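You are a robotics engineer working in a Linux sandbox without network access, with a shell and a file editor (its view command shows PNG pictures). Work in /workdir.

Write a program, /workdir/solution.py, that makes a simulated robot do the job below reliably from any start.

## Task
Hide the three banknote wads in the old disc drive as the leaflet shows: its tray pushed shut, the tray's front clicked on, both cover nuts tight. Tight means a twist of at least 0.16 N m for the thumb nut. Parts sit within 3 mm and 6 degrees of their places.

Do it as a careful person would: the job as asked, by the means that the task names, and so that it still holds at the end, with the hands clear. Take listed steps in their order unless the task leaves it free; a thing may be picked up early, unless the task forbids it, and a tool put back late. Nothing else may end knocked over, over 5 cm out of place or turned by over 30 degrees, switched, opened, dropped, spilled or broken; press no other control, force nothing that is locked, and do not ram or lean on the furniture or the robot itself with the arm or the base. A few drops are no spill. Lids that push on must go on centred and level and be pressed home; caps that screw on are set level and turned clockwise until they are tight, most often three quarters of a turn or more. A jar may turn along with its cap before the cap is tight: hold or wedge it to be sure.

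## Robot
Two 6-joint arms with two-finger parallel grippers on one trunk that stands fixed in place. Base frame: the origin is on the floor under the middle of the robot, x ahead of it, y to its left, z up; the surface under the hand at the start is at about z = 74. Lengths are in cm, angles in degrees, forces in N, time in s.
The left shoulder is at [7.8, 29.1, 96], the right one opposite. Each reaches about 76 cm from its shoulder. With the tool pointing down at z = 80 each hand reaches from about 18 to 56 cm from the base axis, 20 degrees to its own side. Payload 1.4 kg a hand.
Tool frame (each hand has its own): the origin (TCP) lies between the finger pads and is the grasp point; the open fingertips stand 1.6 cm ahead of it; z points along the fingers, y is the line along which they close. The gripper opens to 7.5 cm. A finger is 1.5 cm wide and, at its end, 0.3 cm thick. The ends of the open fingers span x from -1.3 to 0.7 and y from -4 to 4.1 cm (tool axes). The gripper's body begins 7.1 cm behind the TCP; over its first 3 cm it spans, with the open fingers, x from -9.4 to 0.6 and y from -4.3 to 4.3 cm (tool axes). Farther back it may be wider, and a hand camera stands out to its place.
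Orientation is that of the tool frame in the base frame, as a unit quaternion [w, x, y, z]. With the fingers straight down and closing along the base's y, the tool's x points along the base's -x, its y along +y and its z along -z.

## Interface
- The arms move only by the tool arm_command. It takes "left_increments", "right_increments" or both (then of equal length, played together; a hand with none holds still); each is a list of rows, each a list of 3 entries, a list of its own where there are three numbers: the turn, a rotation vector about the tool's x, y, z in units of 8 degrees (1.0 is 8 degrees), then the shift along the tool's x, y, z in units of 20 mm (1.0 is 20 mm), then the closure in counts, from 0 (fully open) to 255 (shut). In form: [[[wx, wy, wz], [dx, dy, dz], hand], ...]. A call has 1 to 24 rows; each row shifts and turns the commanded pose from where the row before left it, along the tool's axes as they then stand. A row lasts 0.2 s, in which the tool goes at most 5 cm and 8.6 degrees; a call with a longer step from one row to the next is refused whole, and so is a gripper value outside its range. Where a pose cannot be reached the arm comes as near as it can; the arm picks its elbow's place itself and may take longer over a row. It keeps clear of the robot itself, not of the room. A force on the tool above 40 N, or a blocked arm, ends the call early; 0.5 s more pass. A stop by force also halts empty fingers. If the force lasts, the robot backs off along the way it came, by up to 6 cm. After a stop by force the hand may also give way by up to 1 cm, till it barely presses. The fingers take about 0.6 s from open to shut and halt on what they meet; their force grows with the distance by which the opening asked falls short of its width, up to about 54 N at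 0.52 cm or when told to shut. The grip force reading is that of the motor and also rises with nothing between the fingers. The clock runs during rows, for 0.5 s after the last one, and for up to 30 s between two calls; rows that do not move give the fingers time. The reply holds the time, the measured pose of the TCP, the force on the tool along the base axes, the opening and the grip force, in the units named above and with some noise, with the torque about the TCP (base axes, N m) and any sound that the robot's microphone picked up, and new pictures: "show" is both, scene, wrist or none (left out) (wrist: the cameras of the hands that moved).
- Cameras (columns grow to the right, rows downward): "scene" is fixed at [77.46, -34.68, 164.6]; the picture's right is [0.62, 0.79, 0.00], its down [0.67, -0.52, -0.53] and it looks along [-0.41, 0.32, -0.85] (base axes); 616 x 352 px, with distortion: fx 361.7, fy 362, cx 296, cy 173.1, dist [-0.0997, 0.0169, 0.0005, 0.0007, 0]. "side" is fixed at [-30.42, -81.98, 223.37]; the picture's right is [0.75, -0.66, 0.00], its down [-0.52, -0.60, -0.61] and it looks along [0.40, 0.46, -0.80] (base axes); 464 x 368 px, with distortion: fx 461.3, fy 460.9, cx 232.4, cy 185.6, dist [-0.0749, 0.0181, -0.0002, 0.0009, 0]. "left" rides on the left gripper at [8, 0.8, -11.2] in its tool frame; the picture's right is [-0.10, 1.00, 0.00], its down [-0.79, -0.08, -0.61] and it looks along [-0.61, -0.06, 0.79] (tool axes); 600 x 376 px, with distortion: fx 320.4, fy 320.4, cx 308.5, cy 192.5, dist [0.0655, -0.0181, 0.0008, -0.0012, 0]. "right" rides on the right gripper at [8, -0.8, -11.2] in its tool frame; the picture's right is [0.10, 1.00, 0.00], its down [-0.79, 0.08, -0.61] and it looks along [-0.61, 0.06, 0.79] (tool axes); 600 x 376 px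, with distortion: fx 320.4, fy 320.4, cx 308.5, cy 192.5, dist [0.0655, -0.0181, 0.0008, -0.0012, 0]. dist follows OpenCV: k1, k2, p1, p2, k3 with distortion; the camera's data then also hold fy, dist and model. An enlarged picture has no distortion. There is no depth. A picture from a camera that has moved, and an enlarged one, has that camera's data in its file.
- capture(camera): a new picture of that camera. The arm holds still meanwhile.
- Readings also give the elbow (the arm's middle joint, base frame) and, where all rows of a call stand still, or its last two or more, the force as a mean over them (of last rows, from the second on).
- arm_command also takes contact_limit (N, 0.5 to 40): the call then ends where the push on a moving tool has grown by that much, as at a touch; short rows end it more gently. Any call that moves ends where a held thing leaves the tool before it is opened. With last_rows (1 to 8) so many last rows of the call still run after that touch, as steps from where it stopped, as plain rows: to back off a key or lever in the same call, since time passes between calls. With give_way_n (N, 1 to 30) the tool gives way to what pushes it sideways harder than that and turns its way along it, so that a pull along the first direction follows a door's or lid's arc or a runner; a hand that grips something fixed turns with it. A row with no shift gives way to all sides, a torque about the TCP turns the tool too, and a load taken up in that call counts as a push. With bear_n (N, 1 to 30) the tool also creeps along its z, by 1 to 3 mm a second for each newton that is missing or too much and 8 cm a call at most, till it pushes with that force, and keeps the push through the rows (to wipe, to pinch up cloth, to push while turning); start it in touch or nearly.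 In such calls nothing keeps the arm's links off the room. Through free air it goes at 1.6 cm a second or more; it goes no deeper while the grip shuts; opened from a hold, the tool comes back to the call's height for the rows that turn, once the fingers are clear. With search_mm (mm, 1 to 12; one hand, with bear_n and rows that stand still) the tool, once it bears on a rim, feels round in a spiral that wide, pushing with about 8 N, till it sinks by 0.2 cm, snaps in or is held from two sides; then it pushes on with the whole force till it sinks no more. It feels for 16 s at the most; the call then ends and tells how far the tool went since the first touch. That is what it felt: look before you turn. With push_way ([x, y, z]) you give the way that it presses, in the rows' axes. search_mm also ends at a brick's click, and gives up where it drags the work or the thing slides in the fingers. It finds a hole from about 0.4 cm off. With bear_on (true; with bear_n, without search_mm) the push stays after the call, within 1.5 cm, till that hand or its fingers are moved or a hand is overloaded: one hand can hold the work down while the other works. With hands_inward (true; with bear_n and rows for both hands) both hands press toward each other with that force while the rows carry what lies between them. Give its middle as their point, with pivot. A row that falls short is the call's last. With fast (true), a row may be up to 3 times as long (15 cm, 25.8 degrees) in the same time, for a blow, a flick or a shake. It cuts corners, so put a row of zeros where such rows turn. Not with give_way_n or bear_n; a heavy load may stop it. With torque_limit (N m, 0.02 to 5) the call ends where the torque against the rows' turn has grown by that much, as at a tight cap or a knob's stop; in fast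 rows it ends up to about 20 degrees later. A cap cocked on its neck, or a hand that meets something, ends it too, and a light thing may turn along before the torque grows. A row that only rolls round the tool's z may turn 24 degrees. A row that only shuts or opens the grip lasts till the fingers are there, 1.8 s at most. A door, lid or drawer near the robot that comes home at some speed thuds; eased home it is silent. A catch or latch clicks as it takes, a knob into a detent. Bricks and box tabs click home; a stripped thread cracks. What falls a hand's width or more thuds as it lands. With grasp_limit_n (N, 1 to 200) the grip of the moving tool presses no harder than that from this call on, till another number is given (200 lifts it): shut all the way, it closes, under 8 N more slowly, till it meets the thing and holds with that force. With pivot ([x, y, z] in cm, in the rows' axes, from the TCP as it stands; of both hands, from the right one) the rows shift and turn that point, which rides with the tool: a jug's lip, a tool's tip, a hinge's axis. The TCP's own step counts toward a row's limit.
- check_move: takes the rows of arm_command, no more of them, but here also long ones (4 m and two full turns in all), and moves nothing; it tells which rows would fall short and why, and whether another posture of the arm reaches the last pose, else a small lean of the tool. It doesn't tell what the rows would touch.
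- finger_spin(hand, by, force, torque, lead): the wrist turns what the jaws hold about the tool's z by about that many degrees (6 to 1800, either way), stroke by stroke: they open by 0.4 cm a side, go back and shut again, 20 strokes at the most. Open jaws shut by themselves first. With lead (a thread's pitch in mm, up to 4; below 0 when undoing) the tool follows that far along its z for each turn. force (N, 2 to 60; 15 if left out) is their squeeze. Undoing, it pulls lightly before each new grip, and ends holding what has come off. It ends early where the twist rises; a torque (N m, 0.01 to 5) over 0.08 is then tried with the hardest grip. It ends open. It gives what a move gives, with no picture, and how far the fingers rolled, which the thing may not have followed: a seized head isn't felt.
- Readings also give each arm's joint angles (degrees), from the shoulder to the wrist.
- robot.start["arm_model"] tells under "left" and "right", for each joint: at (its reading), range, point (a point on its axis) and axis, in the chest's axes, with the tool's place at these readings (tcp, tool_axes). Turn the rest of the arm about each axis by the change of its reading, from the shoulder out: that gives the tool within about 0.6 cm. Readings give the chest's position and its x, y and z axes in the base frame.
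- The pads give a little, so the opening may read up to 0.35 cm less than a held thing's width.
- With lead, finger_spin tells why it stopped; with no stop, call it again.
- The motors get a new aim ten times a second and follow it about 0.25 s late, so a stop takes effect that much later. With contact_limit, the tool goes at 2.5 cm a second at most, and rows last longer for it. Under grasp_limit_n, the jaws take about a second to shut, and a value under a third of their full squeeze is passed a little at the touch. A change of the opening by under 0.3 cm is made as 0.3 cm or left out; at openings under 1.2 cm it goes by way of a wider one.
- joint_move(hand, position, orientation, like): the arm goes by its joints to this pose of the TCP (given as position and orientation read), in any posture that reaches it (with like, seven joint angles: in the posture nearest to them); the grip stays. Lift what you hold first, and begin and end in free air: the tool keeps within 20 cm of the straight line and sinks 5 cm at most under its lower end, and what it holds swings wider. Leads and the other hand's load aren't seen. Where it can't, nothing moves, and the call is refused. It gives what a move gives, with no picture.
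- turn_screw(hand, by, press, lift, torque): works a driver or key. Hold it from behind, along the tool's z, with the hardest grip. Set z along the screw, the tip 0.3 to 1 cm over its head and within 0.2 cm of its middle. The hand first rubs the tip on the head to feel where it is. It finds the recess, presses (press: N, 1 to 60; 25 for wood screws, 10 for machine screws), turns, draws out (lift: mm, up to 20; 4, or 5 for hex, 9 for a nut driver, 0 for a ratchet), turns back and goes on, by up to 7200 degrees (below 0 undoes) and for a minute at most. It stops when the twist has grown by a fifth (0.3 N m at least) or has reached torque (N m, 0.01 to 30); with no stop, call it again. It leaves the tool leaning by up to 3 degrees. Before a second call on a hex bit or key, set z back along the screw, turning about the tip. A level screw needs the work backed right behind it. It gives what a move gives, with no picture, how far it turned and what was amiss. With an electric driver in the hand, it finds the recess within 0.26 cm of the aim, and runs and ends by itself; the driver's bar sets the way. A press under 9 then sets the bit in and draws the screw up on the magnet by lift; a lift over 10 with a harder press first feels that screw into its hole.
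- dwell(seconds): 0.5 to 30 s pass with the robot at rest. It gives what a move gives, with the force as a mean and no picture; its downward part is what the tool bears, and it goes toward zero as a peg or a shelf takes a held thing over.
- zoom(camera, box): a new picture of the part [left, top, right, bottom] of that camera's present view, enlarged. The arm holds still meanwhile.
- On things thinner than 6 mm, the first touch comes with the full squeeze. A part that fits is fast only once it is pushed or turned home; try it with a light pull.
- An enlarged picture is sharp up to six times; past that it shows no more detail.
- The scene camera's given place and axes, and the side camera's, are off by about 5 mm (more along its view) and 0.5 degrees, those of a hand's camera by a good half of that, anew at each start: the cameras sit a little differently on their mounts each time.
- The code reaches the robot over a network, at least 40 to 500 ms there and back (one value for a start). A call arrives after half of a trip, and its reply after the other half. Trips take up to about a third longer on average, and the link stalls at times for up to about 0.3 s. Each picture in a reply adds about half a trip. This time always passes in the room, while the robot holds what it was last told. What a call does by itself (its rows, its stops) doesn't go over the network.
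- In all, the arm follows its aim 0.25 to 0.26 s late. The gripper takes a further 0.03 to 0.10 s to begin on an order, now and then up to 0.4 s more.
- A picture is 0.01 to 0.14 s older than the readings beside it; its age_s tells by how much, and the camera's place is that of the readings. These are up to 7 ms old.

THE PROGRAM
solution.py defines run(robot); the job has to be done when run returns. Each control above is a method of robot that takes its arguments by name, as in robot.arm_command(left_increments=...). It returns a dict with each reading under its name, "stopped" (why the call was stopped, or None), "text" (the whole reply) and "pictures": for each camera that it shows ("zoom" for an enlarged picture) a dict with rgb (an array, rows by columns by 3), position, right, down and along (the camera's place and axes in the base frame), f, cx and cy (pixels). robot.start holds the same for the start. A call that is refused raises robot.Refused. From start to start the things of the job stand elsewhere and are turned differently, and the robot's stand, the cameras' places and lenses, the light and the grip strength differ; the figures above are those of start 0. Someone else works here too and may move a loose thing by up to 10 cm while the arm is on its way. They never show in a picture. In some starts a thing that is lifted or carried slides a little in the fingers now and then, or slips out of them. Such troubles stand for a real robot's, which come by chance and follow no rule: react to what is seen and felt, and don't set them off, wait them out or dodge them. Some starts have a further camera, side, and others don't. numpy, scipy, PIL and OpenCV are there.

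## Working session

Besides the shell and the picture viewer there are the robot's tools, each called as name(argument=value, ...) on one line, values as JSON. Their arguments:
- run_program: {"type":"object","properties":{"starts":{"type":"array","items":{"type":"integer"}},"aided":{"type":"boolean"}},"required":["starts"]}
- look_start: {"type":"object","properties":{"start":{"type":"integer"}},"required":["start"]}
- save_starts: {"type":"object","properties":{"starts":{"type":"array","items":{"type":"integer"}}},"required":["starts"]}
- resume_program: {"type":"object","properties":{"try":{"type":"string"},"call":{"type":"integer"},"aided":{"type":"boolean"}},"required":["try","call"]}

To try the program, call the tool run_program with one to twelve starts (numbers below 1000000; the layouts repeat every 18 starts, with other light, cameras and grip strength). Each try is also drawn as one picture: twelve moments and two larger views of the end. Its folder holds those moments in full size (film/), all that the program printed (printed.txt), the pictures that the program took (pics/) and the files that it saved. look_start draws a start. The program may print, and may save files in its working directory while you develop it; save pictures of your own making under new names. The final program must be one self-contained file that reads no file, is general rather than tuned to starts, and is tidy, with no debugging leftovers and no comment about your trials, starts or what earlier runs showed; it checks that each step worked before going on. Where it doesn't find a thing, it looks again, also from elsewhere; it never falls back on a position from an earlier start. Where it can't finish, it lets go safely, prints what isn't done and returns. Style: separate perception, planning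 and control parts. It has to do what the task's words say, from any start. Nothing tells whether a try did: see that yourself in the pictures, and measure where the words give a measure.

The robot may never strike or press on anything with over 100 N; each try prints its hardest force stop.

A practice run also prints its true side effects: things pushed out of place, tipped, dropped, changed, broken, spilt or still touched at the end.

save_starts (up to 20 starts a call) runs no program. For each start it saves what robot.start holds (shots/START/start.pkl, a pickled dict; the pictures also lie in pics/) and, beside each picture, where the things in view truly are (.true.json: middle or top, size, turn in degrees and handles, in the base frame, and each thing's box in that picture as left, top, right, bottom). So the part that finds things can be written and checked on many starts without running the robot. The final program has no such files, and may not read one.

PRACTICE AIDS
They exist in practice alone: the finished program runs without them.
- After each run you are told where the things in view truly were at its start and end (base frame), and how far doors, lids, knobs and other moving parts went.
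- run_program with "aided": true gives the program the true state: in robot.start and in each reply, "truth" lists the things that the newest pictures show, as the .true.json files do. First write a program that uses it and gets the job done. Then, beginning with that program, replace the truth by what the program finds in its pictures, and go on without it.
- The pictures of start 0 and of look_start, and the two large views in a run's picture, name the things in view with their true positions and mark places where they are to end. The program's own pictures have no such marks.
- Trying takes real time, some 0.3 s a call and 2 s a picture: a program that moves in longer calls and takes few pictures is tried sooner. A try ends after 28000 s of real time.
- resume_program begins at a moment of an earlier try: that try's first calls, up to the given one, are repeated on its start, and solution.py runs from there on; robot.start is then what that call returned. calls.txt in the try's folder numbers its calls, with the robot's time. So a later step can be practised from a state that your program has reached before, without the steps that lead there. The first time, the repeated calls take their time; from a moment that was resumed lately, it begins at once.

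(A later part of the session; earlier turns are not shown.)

```bash
cd /workdir && cat src/g_plan.py
```

```text
# ======================================================================================================================
# Planning
# ======================================================================================================================

COMFORT = np.array([10, 10, 35, 8, 10, 12, 8])
PITCHES, COVER_PITCHES = np.arange(-10, 51, 5), np.arange(-20, 36, 5)
FIRST_TURN, TIGHT = -48, 0.16


def front_holds(rest, places):
    """Holds from above on the tray front as it lies in this way, at these places along it."""
    width, _, height = np.ptp(apply(rest, FRONT.corners), axis=0)
    return [(inverse(rest) @ flat_pose(0, y, height - 0.76, yaw), width) for y in places for yaw in (90, 270)]


def make_parts():
    """The loose parts in the leaflet's order."""
    def holds(height, widths, step=90):
        return [(flat_pose(0, 0, height, yaw), widths[yaw // 90 % len(widths)]) for yaw in range(0, 360, step)]

    on_stand = (pose((0, 0, STAND_HEIGHT)),)
    on_handle = [(flat_pose(0, y, 1.6, yaw), 1.82) for y in (0, -2.6, 2.6) for yaw in (90, 270)]
    return [*(Part("thick wad", THICK_WAD, pose((0, y, 0.26)), holds(0.2, (5.08, 6.48)), 15, [(0, 0, 2.2), (0, 0, 0.85)])
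              for y in POCKETS),
            Part("circuit card", CARD, pose((0, -0.6, 1.5)), holds(0.35, (2.8,), 30), 25,
                 [(0, 0.3, 2.8), (0, 0.25, 1.0), (0, 0, 0.95)], on_stand),
            Part("slim wad", SLIM_WAD, pose((0, TRAY_MIDDLE, 3.05)), holds(0.12, (5.08, 6.48)), 15,
                 [(0, 0, 2.0), (0, 0, 0.6)], on_stand),
            Part("tray front", FRONT, flat_pose(0, -10.66, 3.44, -90), front_holds(UPRIGHT, (0,)), 25,
                 [(0, -0.4, 2.3), (0, -0.25, 0.8), (0, 0, 0.75)], (UPRIGHT, FACE_UP, FACE_DOWN, UPSIDE_DOWN), 360),
            Part("cover", COVER, pose((0, 0.12, 3.0)), on_handle, 50, [(-6, 0, 3.2), (0, 0, 3.0), (0, 0, 1.5)], symmetry=360),
            *(Part("thumb nut", NUT, pose((x, y, 4.4)), holds(0.35, (2.3,), 30), 60, [(0, 0, 2.2), (0, 0, 1.25)], symmetry=0)
              for x, y in STUDS)]


def pitched(pitch):
    """The tool leaning by pitch toward +x, with the pads' middle over the origin and its lowest point at height 0."""
    R = turn(y=-pitch) @ DOWN
    lowest = (finger_points(0, 1, FINGER_SECTIONS[:1, 0]) @ R.T)[:, 2].min()
    return pose((-(R @ PAD_MIDDLE)[0], 0, -lowest), R)


def strain(arm, tools):
    """A cost for each tool pose that grows toward the arm's limits, the trunk, the other arm and barred postures."""
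    shape, tools = np.shape(tools)[:-2], np.reshape(tools, (-1, 4, 4))
    joints = arm.filter.joints(tools)
    room = np.c_[arm.kinematics.room(joints), 3 * room_from_trunk(arm.kinematics.forward(joints))]
    cost = (np.maximum(0, 1 - room / COMFORT) ** 2).sum(-1) * 4 + np.where(room.min(-1) < 2, np.inf, 0)
    cost += sum(5 * np.exp(-((joints - posture) ** 2).sum(-1) / 25 ** 2) for posture in arm.barred)
    across = -np.sign(arm.kinematics.points[0, 1]) * apply(inverse(arm.filter.base), tools[:, :3, 3])[:, 1]
    return (cost + (np.maximum(0, across - 8) / 6) ** 2).reshape(shape)


class Grasp:
    """A way for one arm to hold a part: the tool's pose in the part and the width between the pads."""

    def __init__(self, arm, frame, width, pitch):
        self.arm, self.frame, self.width, self.pitch = arm, frame, width, pitch
        self.tool = frame @ pitched(pitch)
        self.cost = (pitch / 28) ** 2 + 0.3 * (width > 6) + 0.3 * abs(frame[1, 3])
        self.wide, self.loose = min(WIDEST, width + 1.5), min(WIDEST, width + 0.8)

    def fits(self, opening):
        return abs(opening + 0.1 - self.width) < 0.4

    def is_free(self, scene, part, place, opening):
        """Whether the gripper has room with the part at this place; its tips may come near the floor."""
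        points = apply(place @ self.tool, gripper_points(opening))
        low = points[:, 2] < points[:, 2].min() + 0.7
        return scene.clearance(points[low], part) > -0.05 and scene.clearance(points[~low], part) > 0.25

    def gets_round(self, scene, part, place):
        """Whether the fingers have room to go round the part at this place, if need be opened less wide."""
        if not self.is_free(scene, part, place, self.wide):
            self.wide = self.loose
        return self.is_free(scene, part, place, self.wide)


class Planner:
    """Chooses grasps, resting places, viewpoints and routes."""

    def __init__(self, arms, scene):
        self.arms, self.scene = arms, scene

    def grasps(self, holds, pitches=PITCHES):
        return [Grasp(arm, frame, width, pitch) for arm in self.arms for frame, width in holds for pitch in pitches]

    def grasps_on(self, part):
        return self.grasps(part.holds, COVER_PITCHES if part.shape is COVER else PITCHES)

    def costs(self, grasps, places):
        """What each grasp costs with the part at each of these places."""
        costs = np.tile([grasp.cost for grasp in grasps], (len(places), 1))
        for arm in self.arms:
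            own = [k for k, grasp in enumerate(grasps) if grasp.arm is arm]
            tools = np.array(places)[:, None] @ np.array([grasps[k].tool for k in own]).reshape(-1, 4, 4)
            costs[:, own] += strain(arm, tools) + np.where(np.isinf(strain(arm, raised(tools, 6))), np.inf, 0)
        return costs

    def leg(self, part, grasps, start, ends, lift=0.0, twist=0.0, onward=0.0):
        """The cheapest way to carry a part from start to one of ends in one grasp: cost, grasp and end.

        The fingers let go lift above the end, after a twist about the vertical. A held part needs no start.
        onward is what each end costs afterwards.
        """
        stations = [ends, np.array(ends) @ flat_pose(0, 0, 0, twist)] + [[start]] * (start is not None)
        costs = sum(self.costs(grasps, places) for places in stations) / 2 + np.reshape(onward, (-1, 1))
        for end, k in zip(*np.unravel_index(np.argsort(costs, axis=None), costs.shape)):
            grasp = grasps[k]
            if np.isinf(costs[end, k]):
                break
            if ((start is None or grasp.gets_round(self.scene, part, start))
                    and grasp.is_free(self.scene, part, raised(ends[end], lift), grasp.loose)):
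                return costs[end, k], grasp, ends[end]
        return np.inf, None, None

    def bare_places(self, part, yaws, margin=2.0):
        """Places on the board where the part could lie with room round it."""
        cells = grid(np.arange(-30.0, 30), np.arange(-55.0, 55))
        bare = (abs(self.scene.surface(cells, part)) < 0.05).reshape(60, 110)
        half = abs(part.shape.corners).max(0)
        footprint = grid(*(np.linspace(-r, r, int(2 * r) + 2) for r in half[:2] + margin), [0])
        places = []
        for x, y, yaw in grid(np.arange(-15.0, 9, 2), np.arange(-39.0, 34, 2), yaws):
            row, column = np.round(apply(flat_pose(x + 30, y + 55, 0, yaw), footprint)[:, :2]).astype(int).T
            if bare[row.clip(0, 59), column.clip(0, 109)].all():
                places.append(flat_pose(x, y, 0, yaw))
        return places

    def transfer(self, part):
        """The next carry toward a part's goal: a grasp, and the goal or a place on the board to change the grasp."""
        grasps, goals = self.grasps_on(part), part.goals(yaw_of(part.pose))
        ending = self.ending(part)
        cost, grasp, place = self.leg(part, grasps, part.pose, goals, *ending)
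        if cost > 3:
            rest = pose((0, 0, -part.shape.corners[:, 2].min()))
            stops = [stop @ rest for stop in self.bare_places(part, range(0, 360, 30) if part.symmetry else (0,))]
            there = self.costs(grasps, stops) / 2 if stops else np.zeros((0, len(grasps)))
            totals = 2 + ((there + self.costs(grasps, [part.pose]) / 2).min(1)
                          + (there + self.costs(grasps, goals).min(0)).min(1))
            for k in np.argsort(totals)[:8]:
                if totals[k] < cost:
                    first, second = self.leg(part, grasps, part.pose, [stops[k]]), self.leg(part, grasps, stops[k], goals, *ending)
                    if first[1] is not None and second[0] + 1 < cost:
                        return first[1], stops[k], False
        return grasp, place, True

    def goal_in_hand(self, part):
        """The goal that a held part can be taken to in its present grasp, or None."""
        if tilt_of(part.grasp.frame) > 45 or part.is_unsure():
            return None
        goals = part.goals(yaw_of(part.holder.tool @ part.pose))
        cost, _, goal = self.leg(part, [part.grasp], None, goals, *self.ending(part))
        return goal if cost < 10 and np.isfinite(strain(part.holder, goal @ inverse(part.pose))) else None

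    def place_aside(self, part):
        """A place on the board where a held part can be laid down."""
        rest = pose(R=part.rest_at(inverse(part.grasp.frame))[:3, :3])
        rest = raised(rest, -apply(rest, part.shape.corners)[:, 2].min())
        places = [place @ rest for place in self.bare_places(part, range(0, 360, 30))]
        if not places:
            return None
        grasps = self.grasps_on(part)
        onward = (self.costs(grasps, places) / 2 + self.costs(grasps, part.goals()).min(0)).min(1)
        return self.leg(part, [part.grasp], None, places, onward=np.minimum(onward, 8))[2]

    @staticmethod
    def ending(part):
        return 0.4 * (part.shape is FRONT), FIRST_TURN * (part.shape is NUT)

    def poke(self, places, headings):
        """The best way to touch these places, one after the other, with shut fingers."""
        grasps = self.grasps([(flat_pose(0, 0, 0, heading), 0.0) for heading in headings])
        return grasps[self.costs(grasps, places).sum(0).argmin()]

    def turn_over(self, front):
        """How to give the lying front a quarter turn: two hands' grasps, and its place in the air as it changes hands.

        Where it lies too awkwardly for that, only a grasp to lay it elsewhere is returned.
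        """
        def costs(grasps):
            tools = in_base[:, None] @ np.array([grasp.tool for grasp in grasps])
            outward = -tools[..., 1, 2] * [np.sign(grasp.arm.kinematics.points[0, 1]) for grasp in grasps]
            return np.where((outward > 0.35) & (tools[..., 2, 2] < -0.45), self.costs(grasps, places), np.inf)

        rest, pitches = front.rest_at(front.pose), np.arange(-10, 31, 10)
        gives = [grasp for grasp in self.grasps(front_holds(rest, (-5.3, 5.3)), pitches)
                 if grasp.gets_round(self.scene, front, front.pose)]
        takes = self.grasps(front_holds(FACE_UP if rest is UPSIDE_DOWN else UPRIGHT, (0,)), pitches)
        in_base = np.array([flat_pose(x, y, 87, yaw) @ pose(R=turn(y=tilt) @ rest[:3, :3]) for x, y, yaw, tilt
                            in grid((28, 34, 40), (-6, 0, 6), np.arange(0, 360, 15), (-52, -38, 38, 52))])
        places = self.arms[0].filter.base @ in_base
        if gives:
            totals = (costs(gives) + self.costs(gives, [front.pose]))[:, :, None] + costs(takes)[:, None]
            for row, k, m in zip(*np.unravel_index(np.argsort(totals, axis=None)[:3000], totals.shape)):
                if np.isfinite(totals[row, k, m]) and self.can_meet((gives[k], takes[m]), places[row]):
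                    return gives[k], takes[m], places[row]
        grasps = self.grasps(front_holds(rest, (0, -2.7, 2.7, -5.3, 5.3)))
        return self.leg(front, grasps, front.pose, [raised(front.pose, 5)])[1], None, None

    def can_meet(self, grasps, place):
        """Whether two hands have room to come at a part in this place, and to draw back from it."""
        first, second = (apply(place @ grasp.tool, gripper_points(grasp.wide + 1)) for grasp in grasps)
        return (grasps[0].arm is not grasps[1].arm and np.linalg.norm(first[:, None] - second, axis=2).min() > 2
                and all(strain(grasp.arm, place @ grasp.tool @ pose((0, 0, -10))) < 4 for grasp in grasps)
                and self.scene.clearance(np.vstack([first, second])) > 1.9)

    def stroke(self, nut):
        """A grasp on a nut that stands on its stud, the heading to start from and how far to turn in one go."""
        grasps, headings = self.grasps(nut.holds[:1]), np.arange(180, -181, -10)
        places = [nut.goal @ flat_pose(0, 0, 0, heading) for heading in headings]
        costs = self.costs(grasps, places)
        for row, k in zip(*np.nonzero(np.isfinite(costs))):
            if not grasps[k].is_free(self.scene, nut, places[row], grasps[k].wide):
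                costs[row, k] = np.inf
        cost, first, count, k = min((costs[first:first + count + 1, k].max() + 20 / count, first, count, k)
                                    for first in range(len(headings) - 3) for k in range(len(grasps))
                                    for count in range(3, min(16, len(headings) - first)))
        return (grasps[k], headings[first], 10 * count) if np.isfinite(cost) else (None, None, None)

    def viewpoint(self, points, eye, arms=None):
        """An arm and a tool pose with its camera at eye, from which these points are seen clear of the fingers."""
        angles = grid(np.arange(-165, 180, 15), np.arange(-20, 51, 7), (-24, -12, 0, 12, 24))
        tools = np.array([pose(eye, turn(z=yaw) @ turn(y=-pitch) @ turn(x=roll) @ DOWN) @ pose(-CAMERA_PLACE)
                          for yaw, pitch, roll in angles])
        x, y, z = np.moveaxis((np.array(points) - eye) @ tools[:, :3, :3], -1, 0)
        ahead, aside = np.degrees(np.arctan2(-x, z)), np.degrees(np.arctan2(y, np.hypot(x, z)))
        hidden = (np.maximum(0, abs(ahead - 21) - 9) / 3) ** 2 + (np.maximum(0, abs(aside) - 28) / 4) ** 2
        costs = hidden.mean(1) + ((angles[:, 1:] / 35) ** 2).sum(1)
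        options = [(cost, arm, tool) for arm in arms or self.arms for cost, tool in zip(costs + strain(arm, tools), tools)]
        for cost, arm, tool in sorted(options, key=lambda option: option[0]):
            if cost < 15 and self.scene.clearance(apply(tool, gripper_points(WIDEST))) > 1.5:
                return arm, tool
        return None, None

    def route(self, arm, target, load=None):
        """Tool poses to target that keep the gripper and its load above all that stands between."""
        points = gripper_points(arm.opening)
        if load is not None:
            points = np.vstack([points, load.body().corners()])
        start = arm.tool
        sweep = np.vstack([apply(tool, points)[:, :2] for tool in (start, target)])
        height = max(body.corners()[:, 2].max() for body in self.scene.near(sweep, 4, load) + [Body(BOARD)]) + 1.5

        def clear(tool):
            return raised(tool, max(0.0, height - apply(tool, points)[:, 2].min()))

        for _ in range(5):
            first, last = arm.filter.joints(np.array([clear(start), clear(target)]))
            across = [clear(arm.filter.tool(joints)) for joints in np.linspace(first, last, int(abs(last - first).max() / 4) + 2)]
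            if room_from_trunk(arm.kinematics.forward(arm.filter.joints(np.array(across)))).min() > 0.6:
                break
            height += 2.5
        return line(start, across[0]) + across[1:] + line(across[-1], target)
```

```bash
cd /workdir && cat src/i_job.py
```

```text
# ======================================================================================================================
# The job
# ======================================================================================================================

class Unfinished(Exception):
    """A step could not be done."""


class Job:
    PARKING = np.array([0.0, -20, 90, 78, 90, 0])
    BOARD_MIDDLE, BOARD_REACH = (-3.5, -3), (20, 42)

    def __init__(self, robot):
        pictures = robot.start["pictures"]
        self.robot, self.scene = robot, Scene(make_parts())
        self.world, _ = locate_board(pictures["scene"], self.scene)
        self.arms = [Arm(robot, name, self.world) for name in ("left", "right")]
        self.eyes = {arm: Eye(arm, other, self.scene, pictures[arm.name]) for arm, other in (self.arms, self.arms[::-1])}
        self.planner = Planner(self.arms, self.scene)
        self.parked = set()
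        for arm, eye in self.eyes.items():
            eye.look(pictures[arm.name])

    def steps(self):
        first, second, card, slim, front, cover, near_nut, far_nut = self.scene.parts
        return [("finding the parts", self.survey),
                ("first thick wad into its pocket", lambda: self.seat(first)),
                ("second thick wad into its pocket", lambda: self.seat(second)),
                ("circuit card onto its posts", lambda: self.seat(card)),
                ("tray pushed shut", self.shut_tray),
                ("slim wad into the tray", lambda: self.seat(slim)),
                ("tray front clicked on", lambda: self.click_on(front)),
                ("cover on", lambda: self.seat(cover)),
                ("first nut tight", lambda: self.screw_on(near_nut)),
                ("second nut tight", lambda: self.screw_on(far_nut))]

    def persist(self, step):
        """Does a step, taking it up again after each mishap."""
        for attempt in range(9):
            try:
                if attempt:
                    self.regroup()
                return step()
            except Mishap as mishap:
                print(f"Starting over: {mishap}")
        raise Unfinished("it went wrong again and again")

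    def regroup(self):
        """Lifts the hands clear after a mishap and makes sure of where the board is."""
        for arm in self.arms:
            part = self.load(arm)
            if part and self.has_left(part):
                arm.open(part.grasp.wide)
                part.pose, part.grasp, part.missed = arm.tool @ part.pose, None, True
            elif part is None and arm.closure == 255 and arm.opening > 0.5:
                arm.open(arm.opening + 1)
            if arm not in self.parked:
                arm.glide(raised(arm.tool, max(0.0, 11 - arm.tool[2, 3])))
                if not self.eyes[arm].look(arm.picture()):
                    self.get_bearings()

    def get_bearings(self):
        for arm in self.arms:
            self.park(arm)
        world, match = locate_board(self.robot.capture(camera="scene")["pictures"]["scene"], self.scene)
        world = world if match > 0.4 else self.world
        for arm in self.arms:
            arm.filter.follow_board(inverse(self.world) @ world, 0.8, 1.0)
            self.eyes[arm].look(arm.picture())
        self.world = world

    # Moving and looking

    def look(self, arm):
        part = self.load(arm)
        if part and self.has_left(part):
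            raise Mishap(f"the {part.name} has left the fingers")
        if not self.eyes[arm].look(arm.picture()):
            raise Mishap("the drive is not seen where it should be")
        return self.eyes[arm].view

    def load(self, arm):
        return next((part for part in self.scene.parts if part.holder is arm), None)

    @staticmethod
    def has_left(part):
        return "left the tool" in (part.holder.reply["stopped"] or "") or part.holder.opening < part.grasp.width - 0.6

    def park(self, arm):
        if arm not in self.parked:
            arm.follow(self.planner.route(arm, arm.filter.tool(self.PARKING), self.load(arm)))
            self.parked.add(arm)

    def travel(self, arm, target, alone=True):
        """Takes an arm to a pose over the board, by default with the other one out of its way."""
        for other in self.arms:
            if other is not arm and alone:
                self.park(other)
        self.parked.discard(arm)
        arm.follow(self.planner.route(arm, target, self.load(arm)))

    def view_from(self, points, eye, arms=None):
        """Looks at these points from eye with whichever hand suits. Returns the view, or None."""
        arm, tool = self.planner.viewpoint(points, np.array(eye, float), arms)
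        if arm is None:
            return None
        self.travel(arm, tool, alone=arms is None)
        if arm.closure:
            arm.open(WIDEST)
        return self.look(arm)

    def view_round(self, x, y, distance, arms=None):
        """Looks at the board round a place."""
        for back in (0.4, 0.7, 1.0):
            eye = (x, y, 0) + unit(np.array([-back, 0, 1])) * distance
            view = self.view_from(grid((x - distance / 6, x + distance / 6), (y - distance / 2, y + distance / 2), [0]), eye, arms)
            if view is not None:
                return [view]
        return []

    def survey(self):
        first, second, card, slim, front, cover, *nuts = self.scene.parts
        views = [eye.view for eye in self.eyes.values() if eye.match >= 0.4]
        for x, last in ((-12, False), (2, False), (-9, True)):
            for arm, y in zip(self.arms, (19, -22)):
                views += self.view_round(x, y, 36, [arm])
            for part in (cover, card, first, second, slim, front, *nuts):
                if part.pose is None:
                    find(views, part, self.scene, self.BOARD_MIDDLE, self.BOARD_REACH, wary=not last)
            views, missing = [], [part.name for part in self.scene.parts if part.pose is None]
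            if not missing:
                break
        else:
            raise Unfinished("not found: " + ", ".join(missing))
        sort_wads(first, second, slim)
        self.scene.stands = [card.stand(), slim.stand()]

    def spot(self, arm, part):
        """Looks for a lying part where it should be, and then round about. Returns whether it was seen."""
        view = self.look(arm)
        if not part.seen:
            part.missed = not find([view], part, self.scene, part.pose[:2, 3], 12, 5.5)
        return part.seen

    def recover(self, part):
        """Looks round the place where a part last was, and then all over the board."""
        views = []
        for x, y, distance in [(*part.pose[:2, 3], 26), (*part.pose[:2, 3], 34), *grid((-13, 2), (0, 24, -26), [34])]:
            new = self.view_round(x, y, distance)
            if find(new, part, self.scene, (x, y), (14, 21), 5.5):
                return
            views += new
        if not find(views, part, self.scene, self.BOARD_MIDDLE, self.BOARD_REACH, 5.5, wary=False):
            raise Unfinished(f"the {part.name} was lost from sight")

    # Picking and putting

    @staticmethod
    def grip(part, grasp, place):
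        """Shuts the fingers on a part that is at this place. Returns whether they have it."""
        arm = grasp.arm
        in_hand = inverse(arm.tool) @ place
        arm.shut(part.squeeze)
        if not grasp.fits(arm.opening):
            arm.open(grasp.wide)
            return False
        part.pose = shifted(in_hand, (0, -(in_hand @ grasp.tool)[1, 3], 0))
        part.grasp, part.doubt, part.last_view, part.slid = grasp, part.doubt + spread(0.04, 0.8), None, False
        return True

    def pick(self, part, grasp):
        """Takes hold of a part. Returns whether the hand has it."""
        arm, planned = grasp.arm, part.body().corners()

        def still_there():
            shift = abs(part.body().corners() - planned).max() if self.spot(arm, part) else np.inf
            return shift < 0.4 or (shift < 1.5 and grasp.is_free(self.scene, part, part.pose, grasp.wide))

        self.travel(arm, raised(part.pose @ grasp.tool, 6))
        if arm.closure:
            arm.open(WIDEST)
        if not still_there():
            return False
        if not grasp.is_free(self.scene, part, raised(part.pose, 1), WIDEST):
            arm.open(grasp.wide)
        arm.glide(raised(part.pose @ grasp.tool, 2.0))
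        if not still_there():
            return False
        arm.open(grasp.wide)
        arm.settle(raised(part.pose @ grasp.tool, 1.8), 0.15)
        arm.glide(raised(part.pose @ grasp.tool, 0.3), 0.5)
        if not still_there():
            return False
        arm.settle(part.pose @ grasp.tool, 0.09, 2.0)
        if not self.grip(part, grasp, part.pose):
            return False
        arm.glide(raised(arm.tool, 2.5), 0.5)
        self.look(arm)
        return True

    def release(self, part):
        """Opens the fingers and draws them up."""
        arm = part.holder
        arm.relax()
        arm.open(part.grasp.loose)
        part.pose, part.grasp, part.doubt = arm.tool @ part.pose, None, spread(0.15, 1.5)
        arm.glide(raised(arm.tool, 3), 0.5)

    def set_down(self, part, place):
        """Lays a held part on the board."""
        arm = part.holder
        if place is None:
            raise Unfinished(f"there is no place to lay the {part.name} down")
        self.travel(arm, raised(place, 2) @ inverse(part.pose))
        self.look(arm)
        arm.settle(raised(place, 0.8) @ inverse(part.pose), 0.15, part.radius, 3)
        arm.lower(raised(place, -0.15 - 0.4 * part.slid) @ inverse(part.pose), 0, 0.5)
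        self.release(part)
        self.spot(arm, part)

    def fetch(self, part):
        """Gets a part into a hand that can put it in, with stops to change the grasp. Returns its goal."""
        for _ in range(8):
            if part.holder:
                goal = self.planner.goal_in_hand(part)
                if goal is not None:
                    return goal
                self.set_down(part, self.planner.place_aside(part))
            if part.missed:
                self.recover(part)
            if part.shape is FRONT and not self.is_upright(part):
                self.turn_over(part)
                continue
            grasp, place, final = self.planner.transfer(part)
            if grasp is None:
                raise Unfinished(f"no hand can bring the {part.name} to its place")
            if self.pick(part, grasp):
                if final:
                    return place
                self.set_down(part, place)
        raise Mishap(f"the {part.name} could not be picked up")

    def line_up(self, part, place, approach):
        """Carries a held part by these offsets from its place and holds it just over it."""
        arm = part.holder

        def tool(offset):
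            if part.is_unsure():
                raise Mishap(f"the {part.name} has slid in the fingers")
            return shifted(place, offset) @ inverse(part.pose)

        if len(approach) > 1:
            self.travel(arm, raised(tool(approach[0]), 1))
        for offset in approach:
            self.look(arm)
            arm.settle(tool(offset), 0.15, part.radius, 3)
        for _ in range(3):
            self.look(arm)
            if arm.aside(offset_between(arm.tool, tool(approach[-1])), part.radius) < 0.07:
                break
            arm.settle(tool(approach[-1]), 0.06, part.radius)

    def insert(self, part, place, depth):
        """Lowers a held part into its place, if need be a few times. Returns whether it came within depth of it."""
        arm = part.holder
        for attempt in range(10):
            aim = shifted(place, spiral(attempt, 0.06))
            self.line_up(part, aim, part.approach[-1 if attempt else 0:])
            if arm.lower(raised(aim, -0.1) @ inverse(part.pose), part.radius) - 0.1 < depth:
                return True
            arm.glide(raised(arm.tool, 0.6), 0.5)
        return False

    @staticmethod
    def is_seated(part, within=0.28):
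        if part.holder or part.missed or not part.seen:
            return False
        return abs(part.body().corners() - apply(part.goals(yaw_of(part.pose))[0], part.shape.corners)).max() < within

    def seat(self, part):
        for _ in range(4):
            place, arm = self.fetch(part), part.holder
            if self.insert(part, place, 0.17):
                self.release(part)
                self.spot(arm, part)
                if self.is_seated(part):
                    return
            else:
                self.set_down(part, self.planner.place_aside(part))
        raise Unfinished(f"the {part.name} does not sit in its place")

    # The tray and its front

    def shut_tray(self):
        for _ in range(3):
            start, end = (pose((0, y, 2.1)) for y in (-12.3 - self.scene.tray_out, -10.9))
            grasp = self.planner.poke([start, end], (0,))
            arm = grasp.arm
            self.travel(arm, raised(start, 5) @ grasp.tool)
            self.look(arm)
            arm.open(0)
            arm.glide(start @ grasp.tool)
            self.look(arm)
            left = arm.push(end @ grasp.tool, (0, 1, 0), 12)
            arm.relax()
            self.scene.tray_out = max(0.0, left - 0.4)
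            arm.glide(shifted(arm.tool, (0, -1.5, 0)))
            arm.glide(raised(arm.tool, 6))
            arm.open(WIDEST)
            self.scene.tray_out, match = find_tray(self.look(arm), self.scene)
            if match > 0.45 and self.scene.tray_out < 0.2:
                return
        raise Unfinished("the tray does not stay shut")

    def inspect(self, front):
        """Looks at the front from its sides to tell which way up it lies."""
        across, fits = turn(z=wrap(yaw_of(front.pose), 180)) @ (-1, 0, 0), []
        for side in (0.8, -0.8, 1.2, -1.2):
            view = self.view_from(front.body().corners(), front.pose[:3, 3] + unit(across * side + UP) * 22)
            if view is not None:
                front.pose = fit_lengthwise(view, front, self.scene, front.pose).pose
                fits.append(fit_any_way_up(view, front, self.scene, front.pose))
                evidence = np.sum([[body.evidence for body in row] for row in fits], axis=0)
                if np.diff(np.sort(evidence))[-1] > 10 and len(fits) > 1:
                    break
        best = max((row[evidence.argmax()] for row in fits), key=lambda body: body.evidence, default=None)
        if best is None or best.match < 0.55:
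            front.missed = True
            raise Mishap("the tray front is not seen where it was")
        front.pose, front.seen, front.inspected = best.pose, True, True
        front.doubt = front.lying_spread(front.pose, 0.25, 0.05, 0.2, 1.5)

    def is_upright(self, front):
        if not front.inspected:
            self.inspect(front)
        return front.rest_at(front.pose) is UPRIGHT

    def turn_over(self, front):
        """Picks the lying front up and passes it to the other hand, which holds it a quarter turn further round."""
        give, take, place = self.planner.turn_over(front)
        if give is None:
            raise Unfinished("the hands cannot stand the tray front up")
        if not self.pick(front, give) or take is None:
            return
        self.travel(give.arm, place @ inverse(front.pose))
        self.look(give.arm)
        place, arm = give.arm.tool @ front.pose, take.arm
        self.travel(arm, place @ take.tool @ pose((0, 0, -10)), alone=False)
        try:
            arm.open(take.wide + 1)
            for back in (5, 2.2):
                self.look(arm)
                arm.glide(place @ take.tool @ pose((0, 0, -back)))
                place = find_in_air(self.look(arm), front, self.scene, place)
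            arm.glide(place @ take.tool, 0.5)
            arm.settle(place @ take.tool, 0.12, 2, 4)
            front.doubt = spread(0.2, 1.5)
            self.grip(front, take, place)
        finally:
            spare = give if front.grasp is take else take
            spare.arm.open(spare.wide + 1)
            spare.arm.glide(spare.arm.tool @ pose((0, 0, -10)), 0.7)
            self.park(spare.arm)
        self.look(front.holder)

    def set_on_pins(self, front):
        place, arm = self.fetch(front), front.holder
        arm.snapped = False
        if self.insert(front, raised(place, 0.35), 0.15):
            self.release(front)
            self.spot(arm, front)
        else:
            self.set_down(front, self.planner.place_aside(front))

    def press_home(self, front):
        top = raised(pose(front.goal[:3, 3]), 0.76)
        grasp = self.planner.poke([top], (0,))
        arm = grasp.arm
        self.travel(arm, raised(top, 2.5) @ grasp.tool)
        arm.open(0)
        self.look(arm)
        arm.settle(raised(top, 1.0) @ grasp.tool, 0.1, 1)
        arm.push(raised(top, -1) @ grasp.tool, -UP, 33, 0.2)
        arm.relax()
        arm.glide(raised(arm.tool, 4))
        arm.open(WIDEST)
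        front.doubt = spread(0.3, 2)
        self.spot(arm, front)

    def click_on(self, front):
        for _ in range(6):
            if not self.is_seated(front, 0.55):
                self.set_on_pins(front)
            elif any(arm.snapped for arm in self.arms):
                return
            else:
                self.press_home(front)
        raise Unfinished("the tray front does not click on")

    # The nuts

    def try_thread(self, nut, place):
        """Sets the held nut on its stud and turns it a little. Returns whether the thread has taken it."""
        arm, grip = nut.holder, inverse(nut.pose)
        try:
            arm.lower(raised(place, THREAD_LENGTH - 0.1) @ grip, 0, 0.06)
            for angle in np.linspace(0, FIRST_TURN, 8):
                arm.bear(place @ flat_pose(0, 0, 0, angle) @ grip, 0.03, 3)
        except Mishap:
            if self.has_left(nut):
                raise
        return arm.is_tied()

    def start_thread(self, nut):
        for attempt in range(16):
            fresh, place = nut.holder is None, self.fetch(nut)
            place = shifted(place, spiral(attempt, 0.04))
            self.line_up(nut, place, nut.approach[0 if fresh else -1:])
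            if self.try_thread(nut, place):
                self.release(nut)
                nut.pose = raised(nut.goal, THREAD_LENGTH)
                return
            if attempt % 4 == 3 or not nut.seen:
                self.set_down(nut, self.planner.place_aside(nut))
        raise Unfinished("the nut does not take its thread")

    def run_down(self, nut):
        """Turns a nut down its stud, stroke by stroke, and tightens it with the hardest grip."""
        grasp, heading, span = self.planner.stroke(nut)
        if grasp is None:
            raise Unfinished("no hand can turn the nut")
        arm, snug = grasp.arm, False

        def tool(angle, lift=0.0):
            return flat_pose(*nut.pose[:3, 3] + UP * lift, heading - angle) @ grasp.tool

        self.travel(arm, tool(0, 2))
        arm.open(grasp.wide)
        self.look(arm)
        arm.settle(tool(0, 1.6), 0.15, 1, 3)
        arm.glide(tool(0), 0.5)
        for _ in range(int(2 * 360 * THREAD_LENGTH / THREAD_PITCH / span)):
            nut.doubt = nut.doubt + spread(0.05, 0.1)
            self.look(arm)
            arm.settle(tool(0), 0.12, 1, 4)
            arm.shut(60 if snug else 30)
            if not grasp.fits(arm.opening):
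                nut.missed = True
                raise Mishap("the nut is not between the fingers")
            tight = snug and arm.wring(nut.pose[:3, 3], TIGHT + 0.2) > TIGHT + 0.11
            snug = not snug and arm.turn_against([tool(angle, -0.15) for angle in np.linspace(0, span, 24)[1:]], 0.15)
            turned = offset_between(arm.tool, tool(0))[5]
            arm.relax()
            arm.open(grasp.wide)
            if tight:
                return arm.glide(raised(arm.tool, 3), 0.5)
            nut.pose = raised(nut.pose, -THREAD_PITCH * turned / 360)
            arm.follow([tool(angle) for angle in np.linspace(turned, 0, int(abs(turned) / 6.5) + 2)[1:]])
        raise Unfinished("the nut does not come tight")

    def screw_on(self, nut):
        if nut.missed:
            self.recover(nut)
        if nut.holder or np.hypot(*(nut.pose - nut.goal)[:2, 3]) > 0.6:
            self.start_thread(nut)
        self.run_down(nut)

    def clear_hands(self):
        for arm in self.arms:
            part = self.load(arm)
            if part:
                self.set_down(part, self.planner.place_aside(part))
        for arm in self.arms:
            self.park(arm)


def run(robot):
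    job = Job(robot)
    steps_left = job.steps()
    try:
        while steps_left:
            job.persist(steps_left[0][1])
            steps_left.pop(0)
    except (Unfinished, robot.Refused) as trouble:
        print(f"Stopped: {trouble}. Not done: " + "; ".join(name for name, _ in steps_left))
    try:
        job.persist(job.clear_hands)
    except (Unfinished, robot.Refused) as trouble:
        print(f"The hands are not clear: {trouble}")
```

```bash
cd /workdir && cat src/a_base.py src/e_filter.py
```

```text
"""Hides three banknote wads in an old disc drive and closes it up, step by step as the leaflet shows.

Parts of this file: geometry, models, perception, planning, control, the job.
Lengths are in cm and angles in degrees. The world frame has its origin on the parts board under the middle of
the drive; y runs from the tray to the studs and z points up.
"""
import itertools

import cv2
import numpy as np
from scipy.spatial import ConvexHull
from scipy.spatial.transform import Rotation


# ======================================================================================================================
# Geometry
# ======================================================================================================================

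UP = np.array([0.0, 0.0, 1.0])
DOWN = np.diag([-1.0, 1.0, -1.0])
SIDES = (-1, 1)
CORNERS = list(itertools.product(SIDES, SIDES))


def turn(x=0.0, y=0.0, z=0.0):
    return cv2.Rodrigues(np.radians([x, y, z]).astype(float))[0]


def turn_vector(R):
    return np.degrees(Rotation.from_matrix(R).as_rotvec())


def pose(p=(0, 0, 0), R=None):
    T = np.eye(4)
    T[:3, 3] = p
    if R is not None:
        T[:3, :3] = R
    return T


def flat_pose(x, y, z, yaw=0.0):
    return pose((x, y, z), turn(z=yaw))


def inverse(T):
    return pose(-T[:3, :3].T @ T[:3, 3], T[:3, :3].T)


def apply(T, points):
    return np.asarray(points, float) @ T[:3, :3].T + T[:3, 3]


def moved(T, twist):
    """T after a small shift and turn along its own axes."""
    return T @ pose(twist[:3], turn(*twist[3:]))


def twist_between(A, B):
    D = inverse(A) @ B
    return np.r_[D[:3, 3], turn_vector(D[:3, :3])]


def shifted(T, by):
    return pose(by) @ T


def raised(T, by):
    return shifted(T, UP * by)


def offset_between(A, B):
    """Shift and turn from A to B along the world's axes."""
    return np.r_[B[:3, 3] - A[:3, 3], turn_vector(B[:3, :3] @ A[:3, :3].T)]


def line(A, B, stride=1.5):
    """Poses on the straight way from A to B, without A."""
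    twist = twist_between(A, B)
    count = int(max(np.linalg.norm(twist[:3]), np.linalg.norm(twist[3:]) / 3) / stride) + 1
    return [moved(A, twist * (k + 1) / count) for k in range(count)]


def unit(v):
    return v / np.maximum(np.linalg.norm(v, axis=-1, keepdims=True), 1e-9)


def wrap(angle, period=360.0):
    return (angle + period / 2) % period - period / 2


def yaw_of(T):
    """Heading of a thing, taken from its y axis."""
    return np.degrees(np.arctan2(-T[0, 1], T[1, 1]))


def tilt_of(T):
    return np.degrees(np.arccos(np.clip(T[2, 2], -1, 1)))


def spread(shift, angle):
    """Covariance of a twist with these standard deviations."""
    return np.diag(np.r_[np.broadcast_to(shift, 3), np.broadcast_to(angle, 3)] ** 2.0)


def adjoint(T):
    """Maps a twist along the axes of T to the same motion along the axes of T's parent."""
    A = np.zeros((6, 6))
    A[:3, :3] = A[3:, 3:] = T[:3, :3]
    A[:3, 3:] = np.radians(np.cross(T[:3, 3], T[:3, :3].T).T)
    return A


def grid(*axes):
    return np.stack(np.meshgrid(*axes, indexing="ij"), -1).reshape(-1, len(axes))


def spiral(number, pitch):
    """The level offset for a try with this number; the tries fill a growing disc evenly."""
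    return turn(z=137.5 * number) @ (pitch * np.sqrt(number), 0, 0)


def steps(reach, step):
    count = int(np.ceil(reach / step))
    return np.arange(-count, count + 1) * step

class PoseFilter:
    """Learns from the pictures where a hand truly is, given what its motors read.

    The state holds the base's place in the world, a twist at the tool, and for each joint an offset, a gain,
    a sag under weight, a play, and a leftover that is forgotten as the arm moves on.
    """

    SPREAD = np.concatenate([(1.2, 1.2, 0.2, 0.1, 0.1, 1.0), (0.08, 0.08, 0.08, 0.25, 0.25, 0.25),
                             (1.5, 2, 2, 2.5, 2.5, 2.5), [0.7] * 6, (0.01, 0.15, 0.25, 0.5, 0.5, 0.5),
                             [0.12] * 6, (0.12, 0.12, 0.15, 0.25, 0.25, 0.25)])
    USUAL = np.array([0.0, 45, 80, 50, 90, 0])
    MEMORY = 40.0
    NOISE = spread(0.015, 0.06)

    def __init__(self, kinematics, base):
        self.kinematics, self.base = kinematics, base
        self.state, self.doubt = np.zeros(len(self.SPREAD)), np.diag(self.SPREAD ** 2)
        self.last = self.USUAL

    def _terms(self, joints, lean):
        kept = np.exp(-np.linalg.norm(joints - self.last, axis=-1, keepdims=True) / self.MEMORY)
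        terms = (1.0, (joints - self.USUAL) / 57, self.kinematics.weight_torques(joints), lean, kept)
        return np.stack(np.broadcast_arrays(*terms), -2)

    def _errors(self, joints, lean):
        return (self._terms(joints, lean) * self.state[12:].reshape(-1, 6)).sum(-2)

    def tool(self, joints, lean=0.0):
        """The tool's true pose in the world. lean tells which way each joint last moved."""
        in_base = self.kinematics.forward(joints + self._errors(joints, lean))
        return moved(self.base, self.state[:6]) @ in_base @ moved(np.eye(4), self.state[6:12])

    def joints(self, tool, lean=0.0):
        """The readings at which the tool truly has this pose."""
        in_base = inverse(moved(self.base, self.state[:6])) @ tool @ inverse(moved(np.eye(4), self.state[6:12]))
        true = self.kinematics.solve(in_base)
        return true - self._errors(true - self._errors(true, lean), lean)

    def expect(self, joints, lean):
        """Moves the filter on to this posture. Returns the tool's pose and its covariance."""
        kept = np.r_[np.ones(len(self.state) - 6), self._terms(joints, lean)[-1]]
        self.state = self.state * kept
        self.doubt = self.doubt * np.outer(kept, kept) + np.diag((1 - kept ** 2) * self.SPREAD ** 2)
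        self.last = joints
        true = joints + self._errors(joints, lean)
        J = self.kinematics.jacobian(true)
        self.H = np.hstack([adjoint(inverse(self.kinematics.forward(true))), np.eye(6),
                            *(J * term for term in self._terms(joints, lean))])
        self.expected = self.tool(joints, lean), self.H @ self.doubt @ self.H.T + self.NOISE
        return self.expected

    def follow_board(self, motion, shift, yaw):
        """Takes in that the world has moved by about this much."""
        self.base = inverse(motion) @ self.base
        self.doubt[:6, :6] += spread((shift, shift, 0), (0, 0, yaw))

    def learn(self, tool, doubt):
        """Takes in the pose and covariance that a picture made of the expected ones."""
        expected, prior = self.expected
        gain = self.doubt @ self.H.T @ np.linalg.inv(prior)
        self.state = self.state + gain @ twist_between(expected, tool)
        self.doubt = self.doubt - gain @ (prior - doubt) @ gain.T
```

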